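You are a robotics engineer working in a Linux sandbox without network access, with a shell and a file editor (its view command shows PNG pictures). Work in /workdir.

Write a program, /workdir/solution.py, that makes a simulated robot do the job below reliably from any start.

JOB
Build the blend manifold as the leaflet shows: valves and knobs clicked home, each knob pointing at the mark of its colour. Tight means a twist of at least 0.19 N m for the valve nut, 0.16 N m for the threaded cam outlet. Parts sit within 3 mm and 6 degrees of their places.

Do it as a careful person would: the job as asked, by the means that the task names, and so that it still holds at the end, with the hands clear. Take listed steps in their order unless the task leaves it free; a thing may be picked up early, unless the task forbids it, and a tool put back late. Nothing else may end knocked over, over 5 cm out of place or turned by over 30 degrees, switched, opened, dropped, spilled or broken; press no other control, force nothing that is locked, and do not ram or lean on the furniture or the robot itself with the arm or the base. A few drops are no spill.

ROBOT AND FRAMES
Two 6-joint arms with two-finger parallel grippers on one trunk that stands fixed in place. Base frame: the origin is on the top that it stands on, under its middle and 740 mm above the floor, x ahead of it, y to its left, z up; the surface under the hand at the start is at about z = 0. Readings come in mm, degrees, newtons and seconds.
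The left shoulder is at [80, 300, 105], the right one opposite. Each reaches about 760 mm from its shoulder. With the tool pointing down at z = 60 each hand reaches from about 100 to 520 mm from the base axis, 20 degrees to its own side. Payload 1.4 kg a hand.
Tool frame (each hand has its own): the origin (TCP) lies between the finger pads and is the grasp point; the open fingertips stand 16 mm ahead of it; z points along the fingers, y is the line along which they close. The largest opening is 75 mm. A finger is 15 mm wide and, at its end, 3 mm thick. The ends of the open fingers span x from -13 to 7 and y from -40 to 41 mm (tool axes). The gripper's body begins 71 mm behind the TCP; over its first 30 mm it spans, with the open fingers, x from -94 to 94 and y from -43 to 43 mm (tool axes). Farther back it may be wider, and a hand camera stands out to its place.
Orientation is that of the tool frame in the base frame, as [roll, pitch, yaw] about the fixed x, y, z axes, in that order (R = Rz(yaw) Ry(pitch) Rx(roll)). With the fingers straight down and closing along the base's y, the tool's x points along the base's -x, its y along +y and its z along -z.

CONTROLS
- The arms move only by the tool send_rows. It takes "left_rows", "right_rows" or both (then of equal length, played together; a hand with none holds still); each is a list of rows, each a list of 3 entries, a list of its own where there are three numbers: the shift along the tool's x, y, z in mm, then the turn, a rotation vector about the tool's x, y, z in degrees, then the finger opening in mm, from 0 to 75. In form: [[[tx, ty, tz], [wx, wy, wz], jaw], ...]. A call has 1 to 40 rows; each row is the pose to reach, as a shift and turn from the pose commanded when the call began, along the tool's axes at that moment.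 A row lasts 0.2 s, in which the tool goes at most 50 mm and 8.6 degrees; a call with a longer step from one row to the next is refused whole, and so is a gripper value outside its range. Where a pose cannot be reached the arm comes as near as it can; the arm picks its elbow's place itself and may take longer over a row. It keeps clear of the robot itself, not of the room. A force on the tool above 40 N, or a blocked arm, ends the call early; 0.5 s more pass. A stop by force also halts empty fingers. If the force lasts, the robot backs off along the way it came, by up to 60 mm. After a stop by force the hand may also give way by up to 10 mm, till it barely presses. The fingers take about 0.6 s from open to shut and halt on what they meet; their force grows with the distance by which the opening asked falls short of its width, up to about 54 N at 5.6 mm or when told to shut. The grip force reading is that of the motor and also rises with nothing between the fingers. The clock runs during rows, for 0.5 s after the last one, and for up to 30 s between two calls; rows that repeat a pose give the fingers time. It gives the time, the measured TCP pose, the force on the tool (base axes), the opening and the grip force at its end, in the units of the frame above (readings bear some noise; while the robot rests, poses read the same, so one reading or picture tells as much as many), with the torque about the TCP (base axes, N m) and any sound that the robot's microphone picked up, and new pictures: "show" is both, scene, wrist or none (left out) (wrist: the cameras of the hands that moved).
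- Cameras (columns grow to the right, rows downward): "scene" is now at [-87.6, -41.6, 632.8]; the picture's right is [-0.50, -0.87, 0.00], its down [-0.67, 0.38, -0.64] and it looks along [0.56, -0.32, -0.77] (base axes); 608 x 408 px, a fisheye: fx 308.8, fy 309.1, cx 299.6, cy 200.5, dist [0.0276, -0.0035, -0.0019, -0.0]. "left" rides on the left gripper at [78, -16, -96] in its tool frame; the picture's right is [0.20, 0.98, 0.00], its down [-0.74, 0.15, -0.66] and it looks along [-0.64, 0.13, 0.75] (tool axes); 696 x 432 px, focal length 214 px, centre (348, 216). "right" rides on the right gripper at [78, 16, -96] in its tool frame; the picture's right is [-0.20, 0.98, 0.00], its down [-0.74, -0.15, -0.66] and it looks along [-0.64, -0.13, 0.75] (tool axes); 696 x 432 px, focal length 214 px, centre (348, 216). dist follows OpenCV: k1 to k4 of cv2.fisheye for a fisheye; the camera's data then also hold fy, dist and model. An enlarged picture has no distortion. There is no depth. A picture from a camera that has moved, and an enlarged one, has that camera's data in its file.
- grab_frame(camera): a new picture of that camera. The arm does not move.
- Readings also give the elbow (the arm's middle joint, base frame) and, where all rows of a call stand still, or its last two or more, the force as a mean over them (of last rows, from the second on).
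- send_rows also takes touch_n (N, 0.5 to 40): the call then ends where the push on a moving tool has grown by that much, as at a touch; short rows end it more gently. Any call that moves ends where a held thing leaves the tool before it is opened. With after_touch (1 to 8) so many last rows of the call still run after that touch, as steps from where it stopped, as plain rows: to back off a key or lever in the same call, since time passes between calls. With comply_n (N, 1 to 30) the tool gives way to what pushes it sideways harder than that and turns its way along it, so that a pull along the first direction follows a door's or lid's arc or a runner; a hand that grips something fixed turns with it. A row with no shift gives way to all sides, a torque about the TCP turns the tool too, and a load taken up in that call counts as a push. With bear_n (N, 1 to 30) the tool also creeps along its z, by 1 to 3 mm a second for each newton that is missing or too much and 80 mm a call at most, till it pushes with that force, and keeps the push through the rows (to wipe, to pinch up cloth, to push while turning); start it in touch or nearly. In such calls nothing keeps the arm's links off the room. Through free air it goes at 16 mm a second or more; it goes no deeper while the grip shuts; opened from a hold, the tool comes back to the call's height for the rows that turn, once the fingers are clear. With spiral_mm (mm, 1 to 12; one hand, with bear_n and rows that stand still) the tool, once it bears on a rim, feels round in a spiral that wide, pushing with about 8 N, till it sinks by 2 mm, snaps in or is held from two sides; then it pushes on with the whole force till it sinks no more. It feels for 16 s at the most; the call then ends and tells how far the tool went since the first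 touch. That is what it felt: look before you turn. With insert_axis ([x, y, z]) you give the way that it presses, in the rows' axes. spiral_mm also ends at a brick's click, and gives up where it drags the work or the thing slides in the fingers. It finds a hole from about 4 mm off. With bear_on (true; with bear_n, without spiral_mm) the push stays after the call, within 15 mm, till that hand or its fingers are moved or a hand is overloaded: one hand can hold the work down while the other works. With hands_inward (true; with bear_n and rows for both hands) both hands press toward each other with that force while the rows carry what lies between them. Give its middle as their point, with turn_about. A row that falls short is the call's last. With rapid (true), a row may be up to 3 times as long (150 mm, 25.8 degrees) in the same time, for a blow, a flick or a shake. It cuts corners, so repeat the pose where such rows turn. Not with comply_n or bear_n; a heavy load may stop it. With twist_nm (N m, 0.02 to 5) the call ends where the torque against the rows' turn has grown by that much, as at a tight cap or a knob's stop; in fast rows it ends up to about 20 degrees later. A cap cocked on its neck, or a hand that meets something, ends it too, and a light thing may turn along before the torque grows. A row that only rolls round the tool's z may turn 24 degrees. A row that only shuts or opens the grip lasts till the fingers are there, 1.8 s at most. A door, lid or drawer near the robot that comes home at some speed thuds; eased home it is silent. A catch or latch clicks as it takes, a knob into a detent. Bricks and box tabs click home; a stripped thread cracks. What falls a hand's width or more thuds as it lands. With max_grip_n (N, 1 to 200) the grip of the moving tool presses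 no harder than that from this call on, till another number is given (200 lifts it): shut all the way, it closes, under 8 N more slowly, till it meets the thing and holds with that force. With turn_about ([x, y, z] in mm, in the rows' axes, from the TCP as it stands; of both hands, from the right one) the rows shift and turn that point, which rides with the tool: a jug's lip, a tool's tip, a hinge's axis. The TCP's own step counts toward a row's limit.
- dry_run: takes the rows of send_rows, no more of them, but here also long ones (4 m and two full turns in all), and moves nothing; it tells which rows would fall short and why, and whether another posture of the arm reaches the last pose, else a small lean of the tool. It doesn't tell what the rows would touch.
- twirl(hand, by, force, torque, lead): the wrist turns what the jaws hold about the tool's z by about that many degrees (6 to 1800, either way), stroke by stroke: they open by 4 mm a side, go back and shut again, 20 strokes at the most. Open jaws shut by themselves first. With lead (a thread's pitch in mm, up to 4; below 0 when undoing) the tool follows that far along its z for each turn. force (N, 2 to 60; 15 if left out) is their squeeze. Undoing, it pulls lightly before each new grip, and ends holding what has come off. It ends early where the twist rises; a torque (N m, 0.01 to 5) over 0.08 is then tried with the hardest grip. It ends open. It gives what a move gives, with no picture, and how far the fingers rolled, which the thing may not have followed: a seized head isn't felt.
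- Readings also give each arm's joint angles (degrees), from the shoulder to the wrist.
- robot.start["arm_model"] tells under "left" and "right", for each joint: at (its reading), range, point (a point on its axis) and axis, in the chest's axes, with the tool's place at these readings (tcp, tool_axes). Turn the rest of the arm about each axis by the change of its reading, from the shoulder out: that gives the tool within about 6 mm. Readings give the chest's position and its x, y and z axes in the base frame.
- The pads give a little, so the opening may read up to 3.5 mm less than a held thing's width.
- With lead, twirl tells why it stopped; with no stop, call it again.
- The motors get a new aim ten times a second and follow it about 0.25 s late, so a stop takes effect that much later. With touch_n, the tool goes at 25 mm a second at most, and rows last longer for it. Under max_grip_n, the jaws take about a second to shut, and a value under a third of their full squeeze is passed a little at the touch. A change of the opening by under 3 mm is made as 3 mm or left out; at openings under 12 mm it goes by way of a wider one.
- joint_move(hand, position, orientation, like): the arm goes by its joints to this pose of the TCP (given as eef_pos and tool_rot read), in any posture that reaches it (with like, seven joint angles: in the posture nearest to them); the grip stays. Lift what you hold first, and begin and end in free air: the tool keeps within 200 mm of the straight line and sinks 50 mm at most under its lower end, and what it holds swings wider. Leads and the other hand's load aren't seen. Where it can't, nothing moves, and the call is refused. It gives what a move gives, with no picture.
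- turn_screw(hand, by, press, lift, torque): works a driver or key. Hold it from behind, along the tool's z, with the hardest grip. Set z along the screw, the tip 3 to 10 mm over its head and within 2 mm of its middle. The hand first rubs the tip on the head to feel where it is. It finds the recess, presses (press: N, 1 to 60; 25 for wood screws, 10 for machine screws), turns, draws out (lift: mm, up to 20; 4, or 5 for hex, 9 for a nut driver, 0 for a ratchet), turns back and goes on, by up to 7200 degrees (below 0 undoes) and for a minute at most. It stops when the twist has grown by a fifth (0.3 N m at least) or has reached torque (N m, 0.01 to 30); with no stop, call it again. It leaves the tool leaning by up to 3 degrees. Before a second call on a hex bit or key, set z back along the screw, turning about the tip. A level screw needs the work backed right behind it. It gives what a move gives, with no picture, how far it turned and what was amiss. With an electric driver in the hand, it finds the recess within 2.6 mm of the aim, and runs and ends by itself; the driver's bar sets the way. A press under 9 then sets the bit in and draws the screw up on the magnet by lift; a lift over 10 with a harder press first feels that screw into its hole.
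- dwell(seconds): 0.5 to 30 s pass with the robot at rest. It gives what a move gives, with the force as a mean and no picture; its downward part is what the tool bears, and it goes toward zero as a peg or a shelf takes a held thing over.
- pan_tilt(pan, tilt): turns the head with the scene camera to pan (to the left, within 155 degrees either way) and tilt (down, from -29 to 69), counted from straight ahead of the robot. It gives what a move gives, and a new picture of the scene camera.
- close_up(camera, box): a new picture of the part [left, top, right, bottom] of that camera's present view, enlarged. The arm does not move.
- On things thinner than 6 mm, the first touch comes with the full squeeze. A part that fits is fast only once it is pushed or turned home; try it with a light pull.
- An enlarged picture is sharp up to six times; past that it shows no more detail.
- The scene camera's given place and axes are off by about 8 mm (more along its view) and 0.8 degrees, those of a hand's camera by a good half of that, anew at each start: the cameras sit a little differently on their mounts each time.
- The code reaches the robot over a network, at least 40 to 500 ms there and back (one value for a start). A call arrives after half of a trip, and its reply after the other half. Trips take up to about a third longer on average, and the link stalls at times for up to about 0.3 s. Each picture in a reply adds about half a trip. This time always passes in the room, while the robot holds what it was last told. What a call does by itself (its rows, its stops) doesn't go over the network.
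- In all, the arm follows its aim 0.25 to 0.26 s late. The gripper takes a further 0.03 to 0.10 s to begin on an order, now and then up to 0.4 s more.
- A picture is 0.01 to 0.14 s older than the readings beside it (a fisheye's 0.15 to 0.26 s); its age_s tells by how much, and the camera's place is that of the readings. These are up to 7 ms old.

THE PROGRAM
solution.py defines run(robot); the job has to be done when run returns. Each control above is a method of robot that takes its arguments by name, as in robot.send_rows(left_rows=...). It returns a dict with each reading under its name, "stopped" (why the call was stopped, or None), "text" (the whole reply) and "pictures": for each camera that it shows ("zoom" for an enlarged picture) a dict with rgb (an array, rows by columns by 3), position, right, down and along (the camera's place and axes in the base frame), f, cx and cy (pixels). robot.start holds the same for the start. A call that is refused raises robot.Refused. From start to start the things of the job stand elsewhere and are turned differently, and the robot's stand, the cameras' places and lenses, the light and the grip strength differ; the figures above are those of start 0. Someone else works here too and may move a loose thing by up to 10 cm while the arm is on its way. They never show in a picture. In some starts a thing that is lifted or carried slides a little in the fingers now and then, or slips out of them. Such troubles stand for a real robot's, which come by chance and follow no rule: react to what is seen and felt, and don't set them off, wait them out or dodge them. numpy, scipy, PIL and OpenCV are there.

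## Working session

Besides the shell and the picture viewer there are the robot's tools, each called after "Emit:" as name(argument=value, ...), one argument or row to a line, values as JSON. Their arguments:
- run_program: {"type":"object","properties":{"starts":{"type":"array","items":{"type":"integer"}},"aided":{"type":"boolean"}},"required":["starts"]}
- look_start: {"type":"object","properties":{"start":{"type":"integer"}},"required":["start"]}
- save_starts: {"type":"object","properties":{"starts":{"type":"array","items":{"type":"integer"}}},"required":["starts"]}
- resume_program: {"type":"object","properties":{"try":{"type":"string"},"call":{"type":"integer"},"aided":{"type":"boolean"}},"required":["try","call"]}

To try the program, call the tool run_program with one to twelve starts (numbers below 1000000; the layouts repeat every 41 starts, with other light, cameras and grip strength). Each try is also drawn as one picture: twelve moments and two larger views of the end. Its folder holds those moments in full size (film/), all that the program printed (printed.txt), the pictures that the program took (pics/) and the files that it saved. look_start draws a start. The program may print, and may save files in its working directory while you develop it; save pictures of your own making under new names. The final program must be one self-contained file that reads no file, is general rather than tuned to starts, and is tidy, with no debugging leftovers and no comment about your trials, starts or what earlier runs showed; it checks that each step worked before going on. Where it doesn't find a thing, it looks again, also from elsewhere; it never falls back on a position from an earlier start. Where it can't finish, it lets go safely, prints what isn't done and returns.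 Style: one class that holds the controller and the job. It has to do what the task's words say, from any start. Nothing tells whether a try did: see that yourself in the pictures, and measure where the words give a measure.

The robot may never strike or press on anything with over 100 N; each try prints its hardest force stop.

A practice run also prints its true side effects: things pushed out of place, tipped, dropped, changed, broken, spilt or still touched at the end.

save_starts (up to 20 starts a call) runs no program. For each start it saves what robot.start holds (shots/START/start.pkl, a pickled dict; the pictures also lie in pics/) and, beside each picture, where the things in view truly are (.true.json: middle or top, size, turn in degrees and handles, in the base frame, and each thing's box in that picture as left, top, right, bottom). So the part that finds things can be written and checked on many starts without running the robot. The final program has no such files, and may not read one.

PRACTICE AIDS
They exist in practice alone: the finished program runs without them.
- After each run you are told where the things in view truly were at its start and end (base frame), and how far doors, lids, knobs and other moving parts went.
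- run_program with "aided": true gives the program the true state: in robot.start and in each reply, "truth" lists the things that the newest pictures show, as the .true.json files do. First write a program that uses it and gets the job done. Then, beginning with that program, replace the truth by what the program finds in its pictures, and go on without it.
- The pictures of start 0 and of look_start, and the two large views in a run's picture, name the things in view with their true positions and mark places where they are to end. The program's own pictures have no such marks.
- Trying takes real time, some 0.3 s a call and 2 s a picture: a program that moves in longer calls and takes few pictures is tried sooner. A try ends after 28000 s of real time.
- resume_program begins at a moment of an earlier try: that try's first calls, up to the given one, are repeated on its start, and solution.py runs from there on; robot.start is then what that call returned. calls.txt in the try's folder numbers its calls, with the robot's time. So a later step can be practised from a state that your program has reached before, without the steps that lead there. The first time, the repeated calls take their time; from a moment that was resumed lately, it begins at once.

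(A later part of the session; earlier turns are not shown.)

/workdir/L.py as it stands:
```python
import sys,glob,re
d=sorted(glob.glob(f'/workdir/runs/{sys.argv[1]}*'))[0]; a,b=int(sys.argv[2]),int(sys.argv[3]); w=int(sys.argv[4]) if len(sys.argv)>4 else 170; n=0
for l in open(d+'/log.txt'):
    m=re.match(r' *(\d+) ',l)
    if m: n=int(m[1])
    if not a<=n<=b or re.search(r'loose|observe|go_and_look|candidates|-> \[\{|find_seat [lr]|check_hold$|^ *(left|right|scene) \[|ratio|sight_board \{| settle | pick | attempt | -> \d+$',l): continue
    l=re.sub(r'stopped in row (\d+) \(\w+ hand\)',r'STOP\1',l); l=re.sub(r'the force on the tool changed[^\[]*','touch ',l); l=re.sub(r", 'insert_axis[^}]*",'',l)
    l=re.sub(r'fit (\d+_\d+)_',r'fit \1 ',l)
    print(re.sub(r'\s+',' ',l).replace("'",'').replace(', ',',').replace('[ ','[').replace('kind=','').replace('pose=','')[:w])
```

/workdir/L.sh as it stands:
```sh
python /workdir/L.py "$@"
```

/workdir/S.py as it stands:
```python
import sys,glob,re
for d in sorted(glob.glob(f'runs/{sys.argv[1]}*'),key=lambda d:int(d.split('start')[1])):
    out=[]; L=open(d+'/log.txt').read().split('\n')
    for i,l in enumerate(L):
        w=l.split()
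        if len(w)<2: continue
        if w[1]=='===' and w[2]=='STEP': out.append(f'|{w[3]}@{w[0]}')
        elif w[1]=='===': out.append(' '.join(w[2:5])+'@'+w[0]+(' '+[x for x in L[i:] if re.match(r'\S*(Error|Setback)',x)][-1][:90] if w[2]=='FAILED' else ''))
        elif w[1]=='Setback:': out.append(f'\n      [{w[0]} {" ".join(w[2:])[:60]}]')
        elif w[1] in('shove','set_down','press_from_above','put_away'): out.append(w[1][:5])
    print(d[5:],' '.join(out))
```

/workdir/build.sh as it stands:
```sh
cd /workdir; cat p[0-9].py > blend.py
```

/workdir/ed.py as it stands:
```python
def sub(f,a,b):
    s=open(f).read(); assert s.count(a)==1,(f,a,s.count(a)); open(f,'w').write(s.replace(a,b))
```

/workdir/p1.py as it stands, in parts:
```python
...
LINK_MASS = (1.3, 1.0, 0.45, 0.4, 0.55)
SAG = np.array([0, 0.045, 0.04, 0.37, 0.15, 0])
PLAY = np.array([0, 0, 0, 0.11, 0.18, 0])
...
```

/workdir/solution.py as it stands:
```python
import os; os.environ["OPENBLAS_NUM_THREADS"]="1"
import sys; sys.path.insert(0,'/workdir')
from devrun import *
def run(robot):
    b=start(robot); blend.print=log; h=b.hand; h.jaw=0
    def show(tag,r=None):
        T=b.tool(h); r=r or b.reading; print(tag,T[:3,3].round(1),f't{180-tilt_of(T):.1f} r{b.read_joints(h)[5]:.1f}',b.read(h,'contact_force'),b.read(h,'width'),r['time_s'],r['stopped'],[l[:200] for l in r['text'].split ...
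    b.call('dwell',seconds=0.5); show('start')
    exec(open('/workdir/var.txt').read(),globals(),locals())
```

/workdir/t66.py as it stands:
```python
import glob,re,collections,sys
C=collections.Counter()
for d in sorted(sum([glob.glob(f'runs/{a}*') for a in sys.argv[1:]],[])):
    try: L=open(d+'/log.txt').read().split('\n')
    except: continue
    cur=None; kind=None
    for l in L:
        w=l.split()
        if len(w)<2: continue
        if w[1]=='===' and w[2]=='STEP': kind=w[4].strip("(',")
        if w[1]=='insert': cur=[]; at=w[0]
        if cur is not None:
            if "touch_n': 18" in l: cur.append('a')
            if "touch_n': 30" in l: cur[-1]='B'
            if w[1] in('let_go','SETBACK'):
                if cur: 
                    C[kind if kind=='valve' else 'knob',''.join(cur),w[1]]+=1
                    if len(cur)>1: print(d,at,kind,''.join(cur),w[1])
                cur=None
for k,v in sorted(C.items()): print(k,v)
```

Emit:
resume_program(
  try="050_start14",
  call=427,
)

```text
start 14: the program ran to its end; ended at 863 s after 7 calls; force stops 0; side effects: blend valve is still touched; picture: runs/056_start14/film.png
truly, at the start (base frame, mm): check ball middle [452.0, -99.0, 8.0], turned -172.0 degrees; check ball middle [336.0, 217.0, 8.0], turned 74.0 degrees; check ball middle [424.0, -57.0, 8.0], turned -62.0 degrees; metering valve middle [234.0, 250.0, 12.0], turned -81.0 degrees; valve nut middle [170.0, -241.0, 9.0], turned -150.0 degrees; blue knob middle [428.0, -567.0, 10.0], turned -42.0 degrees; metering valve middle [364.0, 149.0, 11.0], turned 88.0 degrees; valve nut middle [251.0, -468.0, 9.0], turned 17.0 degrees; yellow knob middle [411.0, -332.0, 10.0], turned -112.0 degrees; metering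 valve middle [450.0, 83.0, 12.0], turned -94.0 degrees; valve nut middle [212.0, -364.0, 9.0], turned 56.0 degrees; green knob middle [410.0, -464.0, 10.0], turned -37.0 degrees; threaded cam outlet middle [373.0, -56.0, 14.0], turned -4.0 degrees; leaflet middle [607.0, -278.0, 133.0], turned -92.0 degrees; manifold parts board middle [238.0, 86.0, 9.0], turned -93.0 degrees
truly, at the end (base frame, mm): metering valve middle [301.0, -242.0, 70.0], turned 94.0 degrees; valve nut middle [170.0, -241.0, 9.0], turned -150.0 degrees; metering valve middle [301.0, -167.0, 70.0], turned -17.0 degrees; valve nut middle [251.0, -468.0, 9.0], turned 17.0 degrees; yellow knob middle [411.0, -332.0, 10.0], turned -112.0 degrees; metering valve middle [300.0, -92.0, 70.0], turned 167.0 degrees; valve nut middle [212.0, -364.0, 9.0], turned 56.0 degrees; threaded cam outlet middle [442.0, -42.0, 14.0], turned -9.0 degrees; leaflet middle [607.0, -278.0, 133.0], turned -92.0 degrees; manifold parts board middle [238.0, 86.0, 9.0], turned -93.0 degrees
start [ 294.8 -237.6   98.3] t21.2 r-99.3 [-0.2, 0.4, 0.7] 16.3 847.4 None []
True
end [ 296.2 -239.    88.1] t21.5 r-99.3 [-2.6, 0.6, 2.3] 16.3 863.2 None []
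```

```bash
cd /workdir && cut -c1-150 runs/056_start14/log.txt
```

```text
 428  press right {}
 429    . r 28 {'touch_n': 18} [ 296.9 -239.3   91.4] t22 r-100 F [-1.6, 1.2, 2.2] Tz -0.01 w 16.3 stopped in row 18 (right hand): the force on the to
 430    . r 2  [ 296.5 -238.3   91.9] t22 r-100 F [1.8, -0.8, -3.0] Tz -0.01 w 16.3  
 431    . r 35 {'touch_n': 30} [ 295.9 -239.3   87.5] t23 r-99 F [-6.2, 4.4, 14.3] Tz -0.04 w 16.3 stopped in row 29 (right hand): the force on the to
 432    . r 2  [ 296.1 -239.3   87.6] t22 r-99 F [-5.7, 3.8, 9.4] Tz -0.05 w 16.3  
 433    . r 2  [ 296.2 -239.1   87.9] t22 r-99 F [-3.5, 1.1, 5.6] Tz -0.05 w 16.3  
 434    . r 2  [ 296.2 -239.    88.1] t21 r-99 F [-2.6, 0.6, 2.3] Tz -0.01 w 16.3  
 434   -> True
```

```bash
cd /workdir && python - <<'E'
from ed import sub
sub('p1.py','''SAG = np.array([0, 0.045''','''# Degrees by which each joint sags unread for a N m, its play, and degrees by which its motor yields to a N m.
SAG = np.array([0, 0.045''')
E
sh build.sh; cp stub_job.txt solution.py; rm -rf runs/05[1-6]_*
```

```text
(no output)
```

Emit:
run_program(
  starts=[10,14,27,29,42,49,43,44,45,46,47,48],
)

```text
start 10: the program ran to its end; ended at 1605 s after 863 calls; force stops 0; side effects: none; picture: runs/057_start10/film.png
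truly, at the start (base frame, mm): metering valve middle [331.0, 309.0, 14.0], turned -23.0 degrees; valve nut middle [154.0, -176.0, 9.0], turned -149.0 degrees; blue knob middle [401.0, -490.0, 10.0], turned 112.0 degrees; metering valve middle [371.0, 220.0, 14.0], turned -58.0 degrees; yellow knob middle [189.0, -274.0, 10.0], turned -124.0 degrees; metering valve middle [472.0, 165.0, 12.0], turned 138.0 degrees; valve nut middle [174.0, -513.0, 9.0], turned -72.0 degrees; green knob middle [380.0, -401.0, 10.0], turned -83.0 degrees; threaded cam outlet middle [378.0, -37.0, 14.0], turned 32.0 degrees; leaflet middle [579.0, -185.0, 133.0], turned -80.0 degrees; manifold parts board middle [230.0, 169.0, 9.0], turned -63.0 degrees
truly, at the end (base frame, mm): metering valve middle [300.0, 8.0, 70.0], turned -175.0 degrees; valve nut middle [300.0, -67.0, 60.0], turned -88.0 degrees; blue knob middle [296.0, 8.0, 90.0], turned -89.0 degrees; metering valve middle [300.0, -67.0, 70.0], turned 29.0 degrees; valve nut middle [300.0, 8.0, 60.0], turned -72.0 degrees; yellow knob middle [295.0, -67.0, 90.0], turned -90.0 degrees; metering valve middle [300.0, -142.0, 70.0], turned 171.0 degrees; valve nut middle [300.0, -142.0, 60.0], turned 97.0 degrees; green knob middle [295.0, -142.0, 90.0], turned -90.0 degrees; threaded cam outlet middle [300.0, -215.0, 59.0], turned 110.0 degrees

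start 14: the program ran to its end; ended at 1772 s after 873 calls; force stops 0; side effects: none; picture: runs/057_start14/film.png
truly, at the start (base frame, mm): check ball middle [452.0, -99.0, 8.0], turned -172.0 degrees; check ball middle [336.0, 217.0, 8.0], turned 74.0 degrees; check ball middle [424.0, -57.0, 8.0], turned -62.0 degrees; metering valve middle [234.0, 250.0, 12.0], turned -81.0 degrees; valve nut middle [170.0, -241.0, 9.0], turned -150.0 degrees; blue knob middle [428.0, -567.0, 10.0], turned -42.0 degrees; metering valve middle [364.0, 149.0, 11.0], turned 88.0 degrees; valve nut middle [251.0, -468.0, 9.0], turned 17.0 degrees; yellow knob middle [411.0, -332.0, 10.0], turned -112.0 degrees; metering valve middle [450.0, 83.0, 12.0], turned -94.0 degrees; valve nut middle [212.0, -364.0, 9.0], turned 56.0 degrees; green knob middle [410.0, -464.0, 10.0], turned -37.0 degrees; threaded cam outlet middle [373.0, -56.0, 14.0], turned -4.0 degrees; leaflet middle [607.0, -278.0, 133.0], turned -92.0 degrees; manifold parts board middle [238.0, 86.0, 9.0], turned -93.0 degrees
truly, at the end (base frame, mm): metering valve middle [300.0, -242.0, 70.0], turned 97.0 degrees; valve nut middle [300.0, -242.0, 60.0], turned 23.0 degrees; blue knob middle [295.0, -92.0, 90.0], turned -90.0 degrees; valve nut middle [300.0, -167.0, 60.0], turned 164.0 degrees; yellow knob middle [295.0, -167.0, 90.0], turned -90.0 degrees; metering valve middle [300.0, -167.0, 70.0], turned -157.0 degrees; valve nut middle [300.0, -92.0, 60.0], turned 61.0 degrees; green knob middle [295.0, -242.0, 90.0], turned -90.0 degrees; threaded cam outlet middle [300.0, -315.0, 59.0], turned 135.0 degrees

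start 27: the program ran to its end; ended at 2828 s after 1497 calls; force stops 0; side effects: none; picture: runs/057_start27/film.png
truly, at the start (base frame, mm): check ball middle [430.0, 66.0, 8.0], turned -82.0 degrees; check ball middle [488.0, 0.0, 8.0], turned 19.0 degrees; check ball middle [480.0, 88.0, 8.0], turned -68.0 degrees; metering valve middle [278.0, 177.0, 14.0], turned 23.0 degrees; valve nut middle [210.0, -216.0, 9.0], turned 115.0 degrees; blue knob middle [463.0, -585.0, 10.0], turned 84.0 degrees; metering valve middle [417.0, 115.0, 14.0], turned -115.0 degrees; valve nut middle [309.0, -595.0, 9.0], turned 55.0 degrees; yellow knob middle [491.0, -442.0, 10.0], turned 80.0 degrees; metering valve middle [314.0, -37.0, 12.0], turned -46.0 degrees; valve nut middle [165.0, -326.0, 9.0], turned 48.0 degrees; green knob middle [418.0, -494.0, 10.0], turned -177.0 degrees; threaded cam outlet middle [422.0, -83.0, 14.0], turned 10.0 degrees; leaflet middle [654.0, -297.0, 133.0], turned -93.0 degrees; manifold parts board middle [250.0, 53.0, 9.0], turned -87.0 degrees
truly, at the end (base frame, mm): metering valve middle [350.0, -217.0, 70.0], turned 116.0 degrees; valve nut middle [350.0, -142.0, 60.0], turned -165.0 degrees; blue knob middle [346.0, -142.0, 90.0], turned -90.0 degrees; valve nut middle [350.0, -217.0, 60.0], turned -105.0 degrees; yellow knob middle [45.0, -664.0, 10.0], turned 88.0 degrees; metering valve middle [350.0, -292.0, 70.0], turned 117.0 degrees; valve nut middle [350.0, -292.0, 60.0], turned -8.0 degrees; green knob middle [418.0, -494.0, 10.0], turned -177.0 degrees; threaded cam outlet middle [422.0, -83.0, 14.0], turned 10.0 degrees

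start 29: the program ran to its end; ended at 2182 s after 1095 calls; force stops 0; side effects: none; picture: runs/057_start29/film.png
truly, at the start (base frame, mm): check ball middle [310.0, 222.0, 8.0], turned 43.0 degrees; metering valve middle [351.0, 102.0, 11.0], turned 120.0 degrees; valve nut middle [444.0, -325.0, 9.0], turned 71.0 degrees; blue knob middle [327.0, -552.0, 10.0], turned -67.0 degrees; metering valve middle [387.0, 122.0, 14.0], turned 61.0 degrees; valve nut middle [184.0, -313.0, 9.0], turned -94.0 degrees; metering valve middle [411.0, -25.0, 12.0], turned -105.0 degrees; valve nut middle [112.0, -506.0, 9.0], turned 37.0 degrees; green knob middle [442.0, -568.0, 10.0], turned -94.0 degrees; threaded cam outlet middle [425.0, 169.0, 14.0], turned 101.0 degrees; leaflet middle [606.0, -143.0, 133.0], turned -88.0 degrees; manifold parts board middle [234.0, 87.0, 9.0], turned -104.0 degrees
truly, at the end (base frame, mm): metering valve middle [300.0, -167.0, 70.0], turned 161.0 degrees; valve nut middle [300.0, -92.0, 60.0], turned -179.0 degrees; blue knob middle [296.0, -92.0, 90.0], turned -90.0 degrees; metering valve middle [300.0, -242.0, 70.0], turned 81.0 degrees; valve nut middle [300.0, -242.0, 60.0], turned -117.0 degrees; yellow knob middle [295.0, -167.0, 90.0], turned -90.0 degrees; valve nut middle [300.0, -167.0, 60.0], turned -78.0 degrees; green knob middle [295.0, -242.0, 90.0], turned -90.0 degrees; threaded cam outlet middle [300.0, -315.0, 59.0], turned 138.0 degrees

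start 42: the program ran to its end; ended at 1505 s after 815 calls; force stops 0; side effects: none; picture: runs/057_start42/film.png
truly, at the start (base frame, mm): check ball middle [469.0, 109.0, 8.0], turned -34.0 degrees; check ball middle [479.0, -218.0, 8.0], turned 141.0 degrees; metering valve middle [418.0, 141.0, 14.0], turned 65.0 degrees; valve nut middle [454.0, -550.0, 9.0], turned 38.0 degrees; blue knob middle [474.0, -649.0, 10.0], turned -72.0 degrees; metering valve middle [425.0, 79.0, 14.0], turned -13.0 degrees; yellow knob middle [367.0, -589.0, 10.0], turned 26.0 degrees; metering valve middle [479.0, -55.0, 12.0], turned -88.0 degrees; valve nut middle [160.0, -724.0, 9.0], turned -14.0 degrees; green knob middle [192.0, -601.0, 10.0], turned 106.0 degrees; threaded cam outlet middle [237.0, 131.0, 14.0], turned -32.0 degrees; manifold parts board middle [330.0, 45.0, 9.0], turned -90.0 degrees
truly, at the end (base frame, mm): metering valve middle [350.0, -142.0, 70.0], turned -69.0 degrees; valve nut middle [350.0, -217.0, 60.0], turned 120.0 degrees; blue knob middle [346.0, -142.0, 90.0], turned -91.0 degrees; metering valve middle [350.0, -217.0, 70.0], turned 160.0 degrees; valve nut middle [350.0, -292.0, 60.0], turned 115.0 degrees; yellow knob middle [345.0, -217.0, 90.0], turned -90.0 degrees; metering valve middle [350.0, -292.0, 70.0], turned -87.0 degrees; valve nut middle [350.0, -142.0, 60.0], turned -169.0 degrees; green knob middle [345.0, -292.0, 90.0], turned -90.0 degrees; threaded cam outlet middle [350.0, -365.0, 59.0], turned 142.0 degrees

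start 49: the program ran to its end; ended at 1589 s after 850 calls; force stops 0; side effects: none; picture: runs/057_start49/film.png
truly, at the start (base frame, mm): check ball middle [252.0, 47.0, 8.0], turned 166.0 degrees; check ball middle [301.0, 178.0, 8.0], turned -2.0 degrees; metering valve middle [358.0, 197.0, 11.0], turned -124.0 degrees; valve nut middle [217.0, -285.0, 9.0], turned -106.0 degrees; blue knob middle [502.0, -615.0, 10.0], turned -165.0 degrees; metering valve middle [258.0, -9.0, 16.0], turned -131.0 degrees; valve nut middle [452.0, -420.0, 9.0], turned 94.0 degrees; yellow knob middle [515.0, -524.0, 10.0], turned -64.0 degrees; metering valve middle [348.0, -65.0, 12.0], turned -17.0 degrees; valve nut middle [235.0, -656.0, 9.0], turned 14.0 degrees; green knob middle [273.0, -565.0, 10.0], turned -167.0 degrees; threaded cam outlet middle [393.0, 211.0, 14.0], turned -50.0 degrees; leaflet middle [660.0, -277.0, 133.0], turned -92.0 degrees; manifold parts board middle [330.0, 45.0, 9.0], turned -90.0 degrees
truly, at the end (base frame, mm): metering valve middle [350.0, -142.0, 70.0], turned -123.0 degrees; valve nut middle [350.0, -292.0, 60.0], turned 18.0 degrees; blue knob middle [345.0, -142.0, 90.0], turned -90.0 degrees; metering valve middle [350.0, -217.0, 70.0], turned -118.0 degrees; valve nut middle [350.0, -217.0, 60.0], turned -137.0 degrees; yellow knob middle [346.0, -217.0, 90.0], turned -91.0 degrees; metering valve middle [350.0, -292.0, 70.0], turned -87.0 degrees; valve nut middle [350.0, -142.0, 60.0], turned -145.0 degrees; green knob middle [346.0, -292.0, 90.0], turned -91.0 degrees; threaded cam outlet middle [350.0, -365.0, 59.0], turned 140.0 degrees

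start 43: the program ran to its end; ended at 1470 s after 812 calls; force stops 0; side effects: none; picture: runs/057_start43/film.png
truly, at the start (base frame, mm): check ball middle [472.0, 177.0, 8.0], turned -136.0 degrees; check ball middle [288.0, 203.0, 22.0], turned 12.0 degrees; check ball middle [464.0, -46.0, 8.0], turned -146.0 degrees; metering valve middle [322.0, 151.0, 23.0], turned -114.0 degrees; blue knob middle [276.0, -647.0, 10.0], turned -68.0 degrees; metering valve middle [461.0, 72.0, 14.0], turned 87.0 degrees; valve nut middle [200.0, -333.0, 9.0], turned -88.0 degrees; yellow knob middle [439.0, -376.0, 10.0], turned -142.0 degrees; metering valve middle [362.0, 31.0, 16.0], turned 170.0 degrees; valve nut middle [466.0, -494.0, 9.0], turned -95.0 degrees; green knob middle [369.0, -456.0, 10.0], turned -174.0 degrees; threaded cam outlet middle [74.0, 141.0, 14.0], turned 99.0 degrees; manifold parts board middle [325.0, 160.0, 9.0], turned -89.0 degrees; leaflet middle [631.0, -131.0, 133.0], turned -87.0 degrees
truly, at the end (base frame, mm): valve nut middle [350.0, -42.0, 60.0], turned 161.0 degrees; blue knob middle [345.0, -42.0, 90.0], turned -90.0 degrees; metering valve middle [350.0, -192.0, 70.0], turned 124.0 degrees; valve nut middle [350.0, -117.0, 60.0], turned 159.0 degrees; yellow knob middle [345.0, -117.0, 90.0], turned -90.0 degrees; metering valve middle [350.0, -117.0, 70.0], turned -62.0 degrees; valve nut middle [350.0, -192.0, 60.0], turned 30.0 degrees; green knob middle [346.0, -192.0, 90.0], turned -91.0 degrees; threaded cam outlet middle [350.0, -265.0, 59.0], turned 90.0 degrees

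start 44: the program ran to its end; ended at 1699 s after 1004 calls; force stops 0; side effects: none; picture: runs/057_start44/film.png
truly, at the start (base frame, mm): check ball middle [510.0, 191.0, 8.0], turned -131.0 degrees; metering valve middle [299.0, 214.0, 23.0], turned 160.0 degrees; valve nut middle [378.0, -491.0, 9.0], turned -87.0 degrees; blue knob middle [494.0, -495.0, 10.0], turned 3.0 degrees; metering valve middle [467.0, 147.0, 14.0], turned -55.0 degrees; valve nut middle [221.0, -251.0, 9.0], turned -165.0 degrees; yellow knob middle [422.0, -335.0, 10.0], turned -157.0 degrees; metering valve middle [446.0, 1.0, 14.0], turned 23.0 degrees; valve nut middle [262.0, -630.0, 9.0], turned 119.0 degrees; green knob middle [458.0, -405.0, 10.0], turned 27.0 degrees; threaded cam outlet middle [460.0, -236.0, 14.0], turned 36.0 degrees; manifold parts board middle [322.0, 181.0, 9.0], turned -111.0 degrees; leaflet middle [618.0, -109.0, 133.0], turned -89.0 degrees
truly, at the end (base frame, mm): metering valve middle [350.0, -192.0, 70.0], turned 142.0 degrees; valve nut middle [350.0, -192.0, 60.0], turned 95.0 degrees; blue knob middle [345.0, -42.0, 90.0], turned -90.0 degrees; metering valve middle [350.0, -42.0, 70.0], turned -108.0 degrees; valve nut middle [350.0, -117.0, 60.0], turned -55.0 degrees; yellow knob middle [345.0, -117.0, 90.0], turned -90.0 degrees; metering valve middle [350.0, -117.0, 70.0], turned 162.0 degrees; valve nut middle [350.0, -42.0, 60.0], turned -41.0 degrees; green knob middle [345.0, -192.0, 90.0], turned -90.0 degrees; threaded cam outlet middle [350.0, -265.0, 59.0], turned 153.0 degrees

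start 45: the program ran to its end; ended at 1720 s after 987 calls; force stops 0; side effects: none; picture: runs/057_start45/film.png
truly, at the start (base frame, mm): check ball middle [428.0, 139.0, 17.0], turned 17.0 degrees; check ball middle [438.0, -46.0, 8.0], turned 60.0 degrees; check ball middle [374.0, -72.0, 8.0], turned 135.0 degrees; metering valve middle [201.0, 225.0, 14.0], turned 2.0 degrees; valve nut middle [553.0, -395.0, 9.0], turned -126.0 degrees; blue knob middle [190.0, -534.0, 10.0], turned -129.0 degrees; metering valve middle [432.0, 182.0, 20.0], turned 34.0 degrees; valve nut middle [368.0, -344.0, 9.0], turned 35.0 degrees; yellow knob middle [470.0, -363.0, 10.0], turned -43.0 degrees; metering valve middle [218.0, 44.0, 14.0], turned -1.0 degrees; valve nut middle [510.0, -521.0, 9.0], turned -55.0 degrees; green knob middle [421.0, -467.0, 10.0], turned 52.0 degrees; threaded cam outlet middle [251.0, 296.0, 14.0], turned -15.0 degrees; manifold parts board middle [388.0, 159.0, 9.0], turned -95.0 degrees; leaflet middle [595.0, -95.0, 133.0], turned -93.0 degrees
truly, at the end (base frame, mm): valve nut middle [300.0, -117.0, 60.0], turned -72.0 degrees; blue knob middle [295.0, -42.0, 90.0], turned -90.0 degrees; metering valve middle [300.0, -192.0, 70.0], turned 116.0 degrees; valve nut middle [300.0, -42.0, 60.0], turned -175.0 degrees; yellow knob middle [295.0, -117.0, 90.0], turned -90.0 degrees; valve nut middle [300.0, -192.0, 60.0], turned 79.0 degrees; green knob middle [295.0, -192.0, 90.0], turned -90.0 degrees; threaded cam outlet middle [300.0, -265.0, 59.0], turned 151.0 degrees

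start 46: the program ran to its end; ended at 1641 s after 821 calls; force stops 0; side effects: none; picture: runs/057_start46/film.png
truly, at the start (base frame, mm): check ball middle [464.0, 44.0, 8.0], turned -35.0 degrees; check ball middle [490.0, 54.0, 8.0], turned 176.0 degrees; metering valve middle [313.0, 262.0, 12.0], turned 12.0 degrees; valve nut middle [173.0, -412.0, 9.0], turned -55.0 degrees; blue knob middle [563.0, -583.0, 10.0], turned 119.0 degrees; metering valve middle [414.0, 3.0, 12.0], turned -147.0 degrees; valve nut middle [210.0, -331.0, 9.0], turned 45.0 degrees; yellow knob middle [472.0, -412.0, 10.0], turned 15.0 degrees; metering valve middle [248.0, -40.0, 14.0], turned -53.0 degrees; valve nut middle [322.0, -536.0, 9.0], turned 54.0 degrees; green knob middle [397.0, -472.0, 10.0], turned -9.0 degrees; threaded cam outlet middle [485.0, 102.0, 14.0], turned 49.0 degrees; manifold parts board middle [294.0, 81.0, 9.0], turned -100.0 degrees
truly, at the end (base frame, mm): metering valve middle [350.0, -142.0, 70.0], turned 108.0 degrees; valve nut middle [350.0, -142.0, 60.0], turned 100.0 degrees; blue knob middle [345.0, -142.0, 90.0], turned -90.0 degrees; metering valve middle [350.0, -292.0, 70.0], turned -140.0 degrees; valve nut middle [350.0, -217.0, 60.0], turned 67.0 degrees; yellow knob middle [345.0, -217.0, 90.0], turned -90.0 degrees; metering valve middle [350.0, -217.0, 70.0], turned 129.0 degrees; valve nut middle [350.0, -292.0, 60.0], turned -165.0 degrees; green knob middle [345.0, -292.0, 90.0], turned -90.0 degrees; threaded cam outlet middle [350.0, -365.0, 59.0], turned 138.0 degrees

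start 47: the program ran to its end; ended at 1852 s after 950 calls; force stops 0; side effects: none; picture: runs/057_start47/film.png
truly, at the start (base frame, mm): check ball middle [211.0, 113.0, 8.0], turned -157.0 degrees; check ball middle [378.0, 56.0, 17.0], turned 45.0 degrees; check ball middle [439.0, -160.0, 8.0], turned 148.0 degrees; metering valve middle [384.0, 196.0, 12.0], turned 88.0 degrees; valve nut middle [248.0, -293.0, 9.0], turned -3.0 degrees; blue knob middle [334.0, -682.0, 10.0], turned 46.0 degrees; metering valve middle [225.0, 40.0, 14.0], turned 69.0 degrees; valve nut middle [344.0, -542.0, 9.0], turned 76.0 degrees; yellow knob middle [231.0, -363.0, 10.0], turned -118.0 degrees; metering valve middle [277.0, -81.0, 12.0], turned 128.0 degrees; valve nut middle [471.0, -330.0, 9.0], turned 52.0 degrees; green knob middle [407.0, -477.0, 10.0], turned -105.0 degrees; threaded cam outlet middle [478.0, -252.0, 14.0], turned -80.0 degrees; manifold parts board middle [348.0, 63.0, 9.0], turned -104.0 degrees; leaflet middle [638.0, -143.0, 133.0], turned -91.0 degrees
truly, at the end (base frame, mm): metering valve middle [350.0, -217.0, 70.0], turned -96.0 degrees; valve nut middle [350.0, -142.0, 60.0], turned 140.0 degrees; blue knob middle [345.0, -142.0, 90.0], turned -90.0 degrees; metering valve middle [350.0, -142.0, 70.0], turned 89.0 degrees; valve nut middle [350.0, -292.0, 60.0], turned -113.0 degrees; yellow knob middle [345.0, -217.0, 90.0], turned -90.0 degrees; metering valve middle [350.0, -292.0, 70.0], turned -127.0 degrees; valve nut middle [350.0, -217.0, 60.0], turned 169.0 degrees; green knob middle [346.0, -292.0, 90.0], turned -90.0 degrees; threaded cam outlet middle [350.0, -365.0, 59.0], turned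 141.0 degrees

start 48: the program ran to its end; ended at 1629 s after 929 calls; force stops 0; side effects: none; picture: runs/057_start48/film.png
truly, at the start (base frame, mm): check ball middle [403.0, 162.0, 8.0], turned -73.0 degrees; check ball middle [466.0, -106.0, 8.0], turned -56.0 degrees; metering valve middle [141.0, 192.0, 14.0], turned 13.0 degrees; valve nut middle [329.0, -581.0, 9.0], turned -74.0 degrees; blue knob middle [314.0, -666.0, 10.0], turned -123.0 degrees; metering valve middle [272.0, 113.0, 14.0], turned -173.0 degrees; valve nut middle [214.0, -605.0, 9.0], turned 63.0 degrees; yellow knob middle [419.0, -484.0, 10.0], turned -125.0 degrees; metering valve middle [291.0, 7.0, 11.0], turned 104.0 degrees; green knob middle [370.0, -414.0, 10.0], turned -108.0 degrees; threaded cam outlet middle [406.0, -90.0, 14.0], turned -130.0 degrees; leaflet middle [602.0, -236.0, 133.0], turned -90.0 degrees; manifold parts board middle [189.0, 110.0, 9.0], turned -105.0 degrees
truly, at the end (base frame, mm): metering valve middle [300.0, -242.0, 70.0], turned 155.0 degrees; valve nut middle [300.0, -167.0, 60.0], turned 83.0 degrees; blue knob middle [295.0, -92.0, 90.0], turned -90.0 degrees; metering valve middle [300.0, -167.0, 70.0], turned 129.0 degrees; valve nut middle [300.0, -92.0, 60.0], turned -84.0 degrees; yellow knob middle [295.0, -167.0, 90.0], turned -90.0 degrees; valve nut middle [300.0, -242.0, 60.0], turned -112.0 degrees; green knob middle [295.0, -242.0, 90.0], turned -90.0 degrees; threaded cam outlet middle [300.0, -315.0, 59.0], turned 136.0 degrees
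```

```bash
cd /workdir; python S.py 057; python t66.py 057; grep -l VALUEERROR runs/057*/log.txt
```

```text
057_start10 |0@92 |1@115 |2@140 |3@171 set_d |4@220 set_d |5@273 set_d |6@326 |7@473 |8@571 |9@663 |10@694 |11@723 |12@752 DONE real 1426@861
057_start14 |0@94 |1@119 |2@142 |3@165 
      [177 the valve slipped in the fingers.] set_d |4@254 set_d |5@305 set_d |6@357 |7@451 |8@543 |9@633 |10@662 |11@690 |12@717 set_d DONE real 1537@871
057_start27 |0@93 |1@119 |2@141 |3@162 set_d |4@204 set_d |5@259 set_d |6@316 |7@410 |8@507 |9@599 set_d |10@647 set_d 
      [658 the yellow slipped in the fingers.] set_d 
      [746 the yellow does not get to its seat.] 
      [821 the yellow does not get to its seat.] 
      [1020 the yellow does not get to its seat.] 
      [1148 no yellow is to be seen.] 
      [1257 the yellow does not get to its seat.] 
      [1349 the yellow does not get to its seat.] 
      [1495 the yellow does not get to its seat.] FAILED Traceback (most@1497 blend.Setback: a step has failed again and again
057_start29 |0@94 |1@118 |2@146 |3@171 set_d set_d |4@258 set_d 
      [290 the valve slipped in the fingers.] set_d |5@367 
      [377 the hand does not get to its place.] 
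      [410 the hand does not get to its place.] 
      [425 the hand does not get to its place.] 
      [458 the hand does not get to its place.] 
      [480 the hand does not get to its place.] set_d |6@555 |7@650 |8@742 |9@833 |10@862 |11@890 |12@917 set_d DONE real 1797@1093
057_start42 |0@93 |1@120 |2@142 |3@167 set_d |4@216 set_d |5@270 set_d |6@312 |7@404 |8@495 |9@589 |10@616 set_d |11@663 |12@692 DONE real 1370@813
057_start43 |0@93 |1@117 |2@143 |3@165 set_d |4@215 set_d |5@258 set_d |6@312 |7@431 |8@524 |9@619 |10@649 |11@677 |12@707 DONE real 1343@810
057_start44 |0@92 |1@119 |2@145 set_d |3@193 set_d |4@249 set_d |5@299 set_d |6@352 |7@446 |8@669 |9@764 |10@791 |11@820 |12@847 set_d DONE real 1552@1002
057_start45 |0@94 |1@120 |2@151 |3@194 set_d |4@247 set_d |5@304 set_d |6@356 |7@543 |8@635 |9@732 |10@758 |11@789 |12@822 DONE real 1515@985
057_start46 |0@94 |1@122 |2@146 |3@167 set_d |4@217 set_d |5@261 set_d |6@316 |7@411 |8@508 |9@602 set_d |10@647 |11@673 |12@701 set_d DONE real 1420@819
057_start47 |0@94 |1@120 |2@142 
      [151 the fingers did not shut on the ball.] |3@199 set_d |4@262 set_d |5@310 set_d |6@358 |7@467 |8@562 |9@658 set_d |10@708 |11@732 |12@760 set_d DONE real 1636@948
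057_start48 |0@92 |1@120 |2@146 |3@171 set_d |4@226 set_d |5@271 set_d |6@326 |7@423 |8@519 |9@616 |10@645 |11@674 |12@700 DONE real 1515@927
057_start49 |0@94 |1@116 |2@139 |3@161 set_d set_d |4@231 set_d |5@273 set_d |6@331 |7@450 |8@546 |9@667 |10@695 |11@722 |12@751 DONE real 1487@848
('knob', 'B', 'let_go') 2
('knob', 'a', 'let_go') 32
('valve', 'B', 'let_go') 18
('valve', 'a', 'let_go') 18
```

```bash
cd /workdir && sh L.sh 057_start27 647 748 150 | cut -c1-150 | grep -v "sight_board\| \. [lr] " | head -120
```

```text
 647 fit 0647_170 blue examine s0.98 n 128 [-0.1 112.6 89.9] t0 h180 d [-0.1 0.1 -0.1] [0.2 0.2 -0.5] 
 647 fit 0647_171 blue examine s0.97 n 127 [-0.1 112.6 90. ] t0 h180 d [-0.1 0.1 -6. ] [0.3 0.3 -0.4] 
 647 -> {blue [351. -143.1 89.9] t0 h179} 
 647 === STEP 10 (yellow,37.5) t 1189.6 real 1074 
 647 bring yellow 37.50 None 
 647 plan {yellow [485.8 -441.8 9.3] t0 h-9} 37.50 
 647 -> {hand=right hold=[0.2 0. 12. ] t170 h-180 stage=[320. -590. 9.5] t0 h45 cost=7.63} 
 647 inspect {yellow [485.8 -441.8 9.3] t0 h-9} right 
 650 fit 0650_172 yellow match_part s0.90 n 122 [488.7 -443. 9.4] t0 h-10 d [0.1 -0.1 -0.1] [-0.1 -0.1 4.9] 
 650 -> {yellow [488.7 -443. 9.4] t0 h-10} 
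 650 plan {yellow [488.7 -443. 9.4] t0 h-10} 37.50 
 650 -> {hand=right hold=[0.2 0. 12. ] t170 h-180 stage=[220. -490. 9.5] t0 h45 cost=7.76} 
 651 last_look {yellow [488.7 -443. 9.4] t0 h-10} right [{outlet [426.1 -85.3 14. ] t97 h-80} {green [420.6 -499.9 9.4] t0 h93}] 
 652 fit 0652_173 yellow last_look s0.93 n 121 [488.5 -442. 8.9] t0 h-10 d [0.7 -0.7 -0.4] [-0. 0.1 0.1] 
 652 -> [-0.2 1. -0.5] 
 657 fit 0657_174 yellow check_hold s0.95 n 89 [2.1 -0.2 -12.4] t1 h-0 d [0. -0.2 0.3] [0.1 1.4 -0.3] 
 657 set_down [220. -490. 9.5] t0 h45 
 658 SETBACK the yellow slipped in the fingers 
 658 Setback: the yellow slipped in the fingers. 
 658 recover 
 660 examine yellow 37.50 
 662 fit 0662_175 man find_seat s0.66 n 102 [350.9 -255.6 0.6] t0 h-0 d [-0. 0.1 0.6] [-0.2 0.1 -0.1] 
 663 bring yellow 37.50 None 
 679 plan {yellow [225.5 -436.6 16.2] t89 h-139} 37.50 
 679 -> {hand=right hold=[2.4 0. 15.1] t130 h-180 stage=[110. -550. 9.5] t0 h-135 cost=18.20} 
 679 inspect {yellow [225.5 -436.6 16.2] t89 h-139} right 
 683 fit 0683_176 yellow match_part s0.34 n 46 [229.6 -435. 9.9] t0 h163 d [0.4 -0.4 0.4] [0.1 -0. -1.6] 
 683 fit 0683_177 yellow match_part s0.61 n 81 [226.5 -437. 16.5] t90 h-136 d [2. -0.9 0.5] [0.8 0.3 1.9] 
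 683 fit 0683_178 yellow match_part s0.24 n 33 [227.3 -436.5 9.5] t180 h154 d [0.6 -0.8 0. ] [-0.1 0. -4.4] 
 683 -> {yellow [226.5 -437. 16.5] t90 h-136} 
 683 plan {yellow [226.5 -437. 16.5] t90 h-136} 37.50 
 683 -> {hand=right hold=[2.4 0. 15.1] t130 h-180 stage=[260. -620. 9.5] t0 h-135 cost=18.02} 
 684 last_look {yellow [226.5 -437. 16.5] t90 h-136} right [{outlet [424. -84.4 13.8] t95 h-82} {green [420. -500.3 8.6] t0 h91}] 
 685 fit 0685_179 yellow last_look s0.90 n 97 [225.9 -435.9 17. ] t91 h-136 d [0.2 0.1 0.6] [0.5 0.2 0. ] 
 685 -> [-0.6 1.2 0.6] 
 690 fit 0690_180 yellow check_hold s0.76 n 62 [9.9 -0.1 -12.8] t2 h-0 d [-0.3 -0.1 -1. ] [-0.2 1.6 -0.3] 
 690 set_down [260. -620. 9.5] t0 h-135 
 692 fit 0692_181 yellow check_hold s0.33 n 27 [10.7 -0.2 -12.5] t0 h-0 d [0.5 -0.1 -0. ] [-0.1 -0.3 0.1] 
 697 let_go right 50.00 
 699 -> {yellow [260. -620. 9.5] t0 h-135} 
 699 plan {yellow [260. -620. 9.5] t0 h-135} 37.50 
 699 -> {hand=right hold=[0.2 0. 12. ] t170 h-180 stage=None cost=0.58} 
 699 inspect {yellow [260. -620. 9.5] t0 h-135} right 
 702 fit 0702_182 yellow match_part s0.64 n 83 [261.7 -618.6 11.1] t0 h170 d [0.1 -0.1 1.6] [-0. 0.1 5.3] 
 702 fit 0702_183 yellow match_part s0.51 n 67 [262.9 -619.1 16.4] t79 h-47 d [0.6 -0.1 0.4] [1.9 -11.5 -0.1] 
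 702 fit 0702_184 yellow match_part s0.98 n 125 [261.9 -618.7 10. ] t180 h177 d [0.3 -0.1 0.5] [0. 0.2 2.5] 
 702 -> {yellow [261.9 -618.7 10. ] t180 h177} 
 702 plan {yellow [261.9 -618.7 10. ] t180 h177} 37.50 
 702 drag {yellow [261.9 -618.7 10. ] t180 h177} 
 708 plan {yellow [227.5 -647.6 10. ] t180 h177} 37.50 
 708 inspect {yellow [227.5 -647.6 10. ] t180 h177} right 
 711 fit 0711_185 yellow match_part s0.73 n 99 [236.3 -641.5 10.3] t0 h179 d [0.1 0.4 0.8] [0.2 0. -1.2] 
 711 fit 0711_186 yellow match_part s0.41 n 54 [235.4 -642.1 16.2] t86 h-49 d [-0.6 -0.1 0.2] [3.9 -4. -1.6] 
 711 fit 0711_187 yellow match_part s0.96 n 129 [236.3 -642.2 10.6] t180 h177 d [0.1 -0.4 1.1] [-0. 0.3 2.8] 
 711 -> {yellow [236.3 -642.2 10.6] t180 h177} 
 711 plan {yellow [236.3 -642.2 10.6] t180 h177} 37.50 
 711 drag {yellow [236.3 -642.2 10.6] t180 h177} 
 717 plan {yellow [201.8 -671.1 10.6] t180 h177} 37.50 
 717 inspect {yellow [201.8 -671.1 10.6] t180 h177} right 
 720 fit 0720_188 yellow match_part s0.70 n 90 [212. -664.3 10.2] t0 h178 d [0.1 0.1 0.7] [0.2 -0. -1.7] 
 720 fit 0720_189 yellow match_part s0.48 n 64 [212.9 -666.3 16.3] t78 h-58 d [0.3 -1.5 0.3] [-2.2 -11.6 -2.4] 
 720 fit 0720_190 yellow match_part s0.94 n 120 [212.3 -664.6 10.3] t180 h178 d [0.4 -0.1 0.8] [0.1 0.3 2.3] 
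 720 -> {yellow [212.3 -664.6 10.3] t180 h178} 
 720 plan {yellow [212.3 -664.6 10.3] t180 h178} 37.50 
 720 drag {yellow [212.3 -664.6 10.3] t180 h178} 
 727 plan {yellow [177.9 -693.5 10.3] t180 h178} 37.50 
 727 inspect {yellow [177.9 -693.5 10.3] t180 h178} right 
 730 fit 0730_191 yellow match_part s0.69 n 88 [187.1 -687.5 10.3] t0 h177 d [0.1 0. 0.8] [0.1 0.3 -2.6] 
 730 fit 0730_192 yellow match_part s0.42 n 55 [187.1 -687.3 16.2] t83 h51 d [-0.2 0. 0.2] [-6.1 -6.9 -2.8] 
 730 fit 0730_193 yellow match_part s0.96 n 123 [187.3 -687.4 9.7] t180 h178 d [0.3 0.1 0.2] [0.2 0.1 2.3] 
 730 -> {yellow [187.3 -687.4 9.7] t180 h178} 
 730 plan {yellow [187.3 -687.4 9.7] t180 h178} 37.50 
 730 drag {yellow [187.3 -687.4 9.7] t180 h178} 
 736 plan {yellow [179.5 -731.7 9.7] t180 h178} 37.50 
 736 inspect {yellow [179.5 -731.7 9.7] t180 h178} right 
 739 fit 0739_194 yellow match_part s0.75 n 96 [185.5 -721.8 10.7] t0 h180 d [-0.1 -0. 1.2] [0.1 0. -0.4] 
 739 fit 0739_195 yellow match_part s0.44 n 58 [186.9 -724.1 16.1] t82 h-56 d [0.4 -1. 0.1] [-4.3 -7.6 -1.2] 
 739 fit 0739_196 yellow match_part s0.98 n 125 [185.8 -722.1 10.3] t180 h178 d [0.1 -0.3 0.8] [-0. 0.2 2. ] 
 739 -> {yellow [185.8 -722.1 10.3] t180 h178} 
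 739 plan {yellow [185.8 -722.1 10.3] t180 h178} 37.50 
 739 drag {yellow [185.8 -722.1 10.3] t180 h178} 
 746 SETBACK the yellow does not get to its seat 
 746 Setback: the yellow does not get to its seat. 
 746 recover 
 748 examine yellow 37.50 
```

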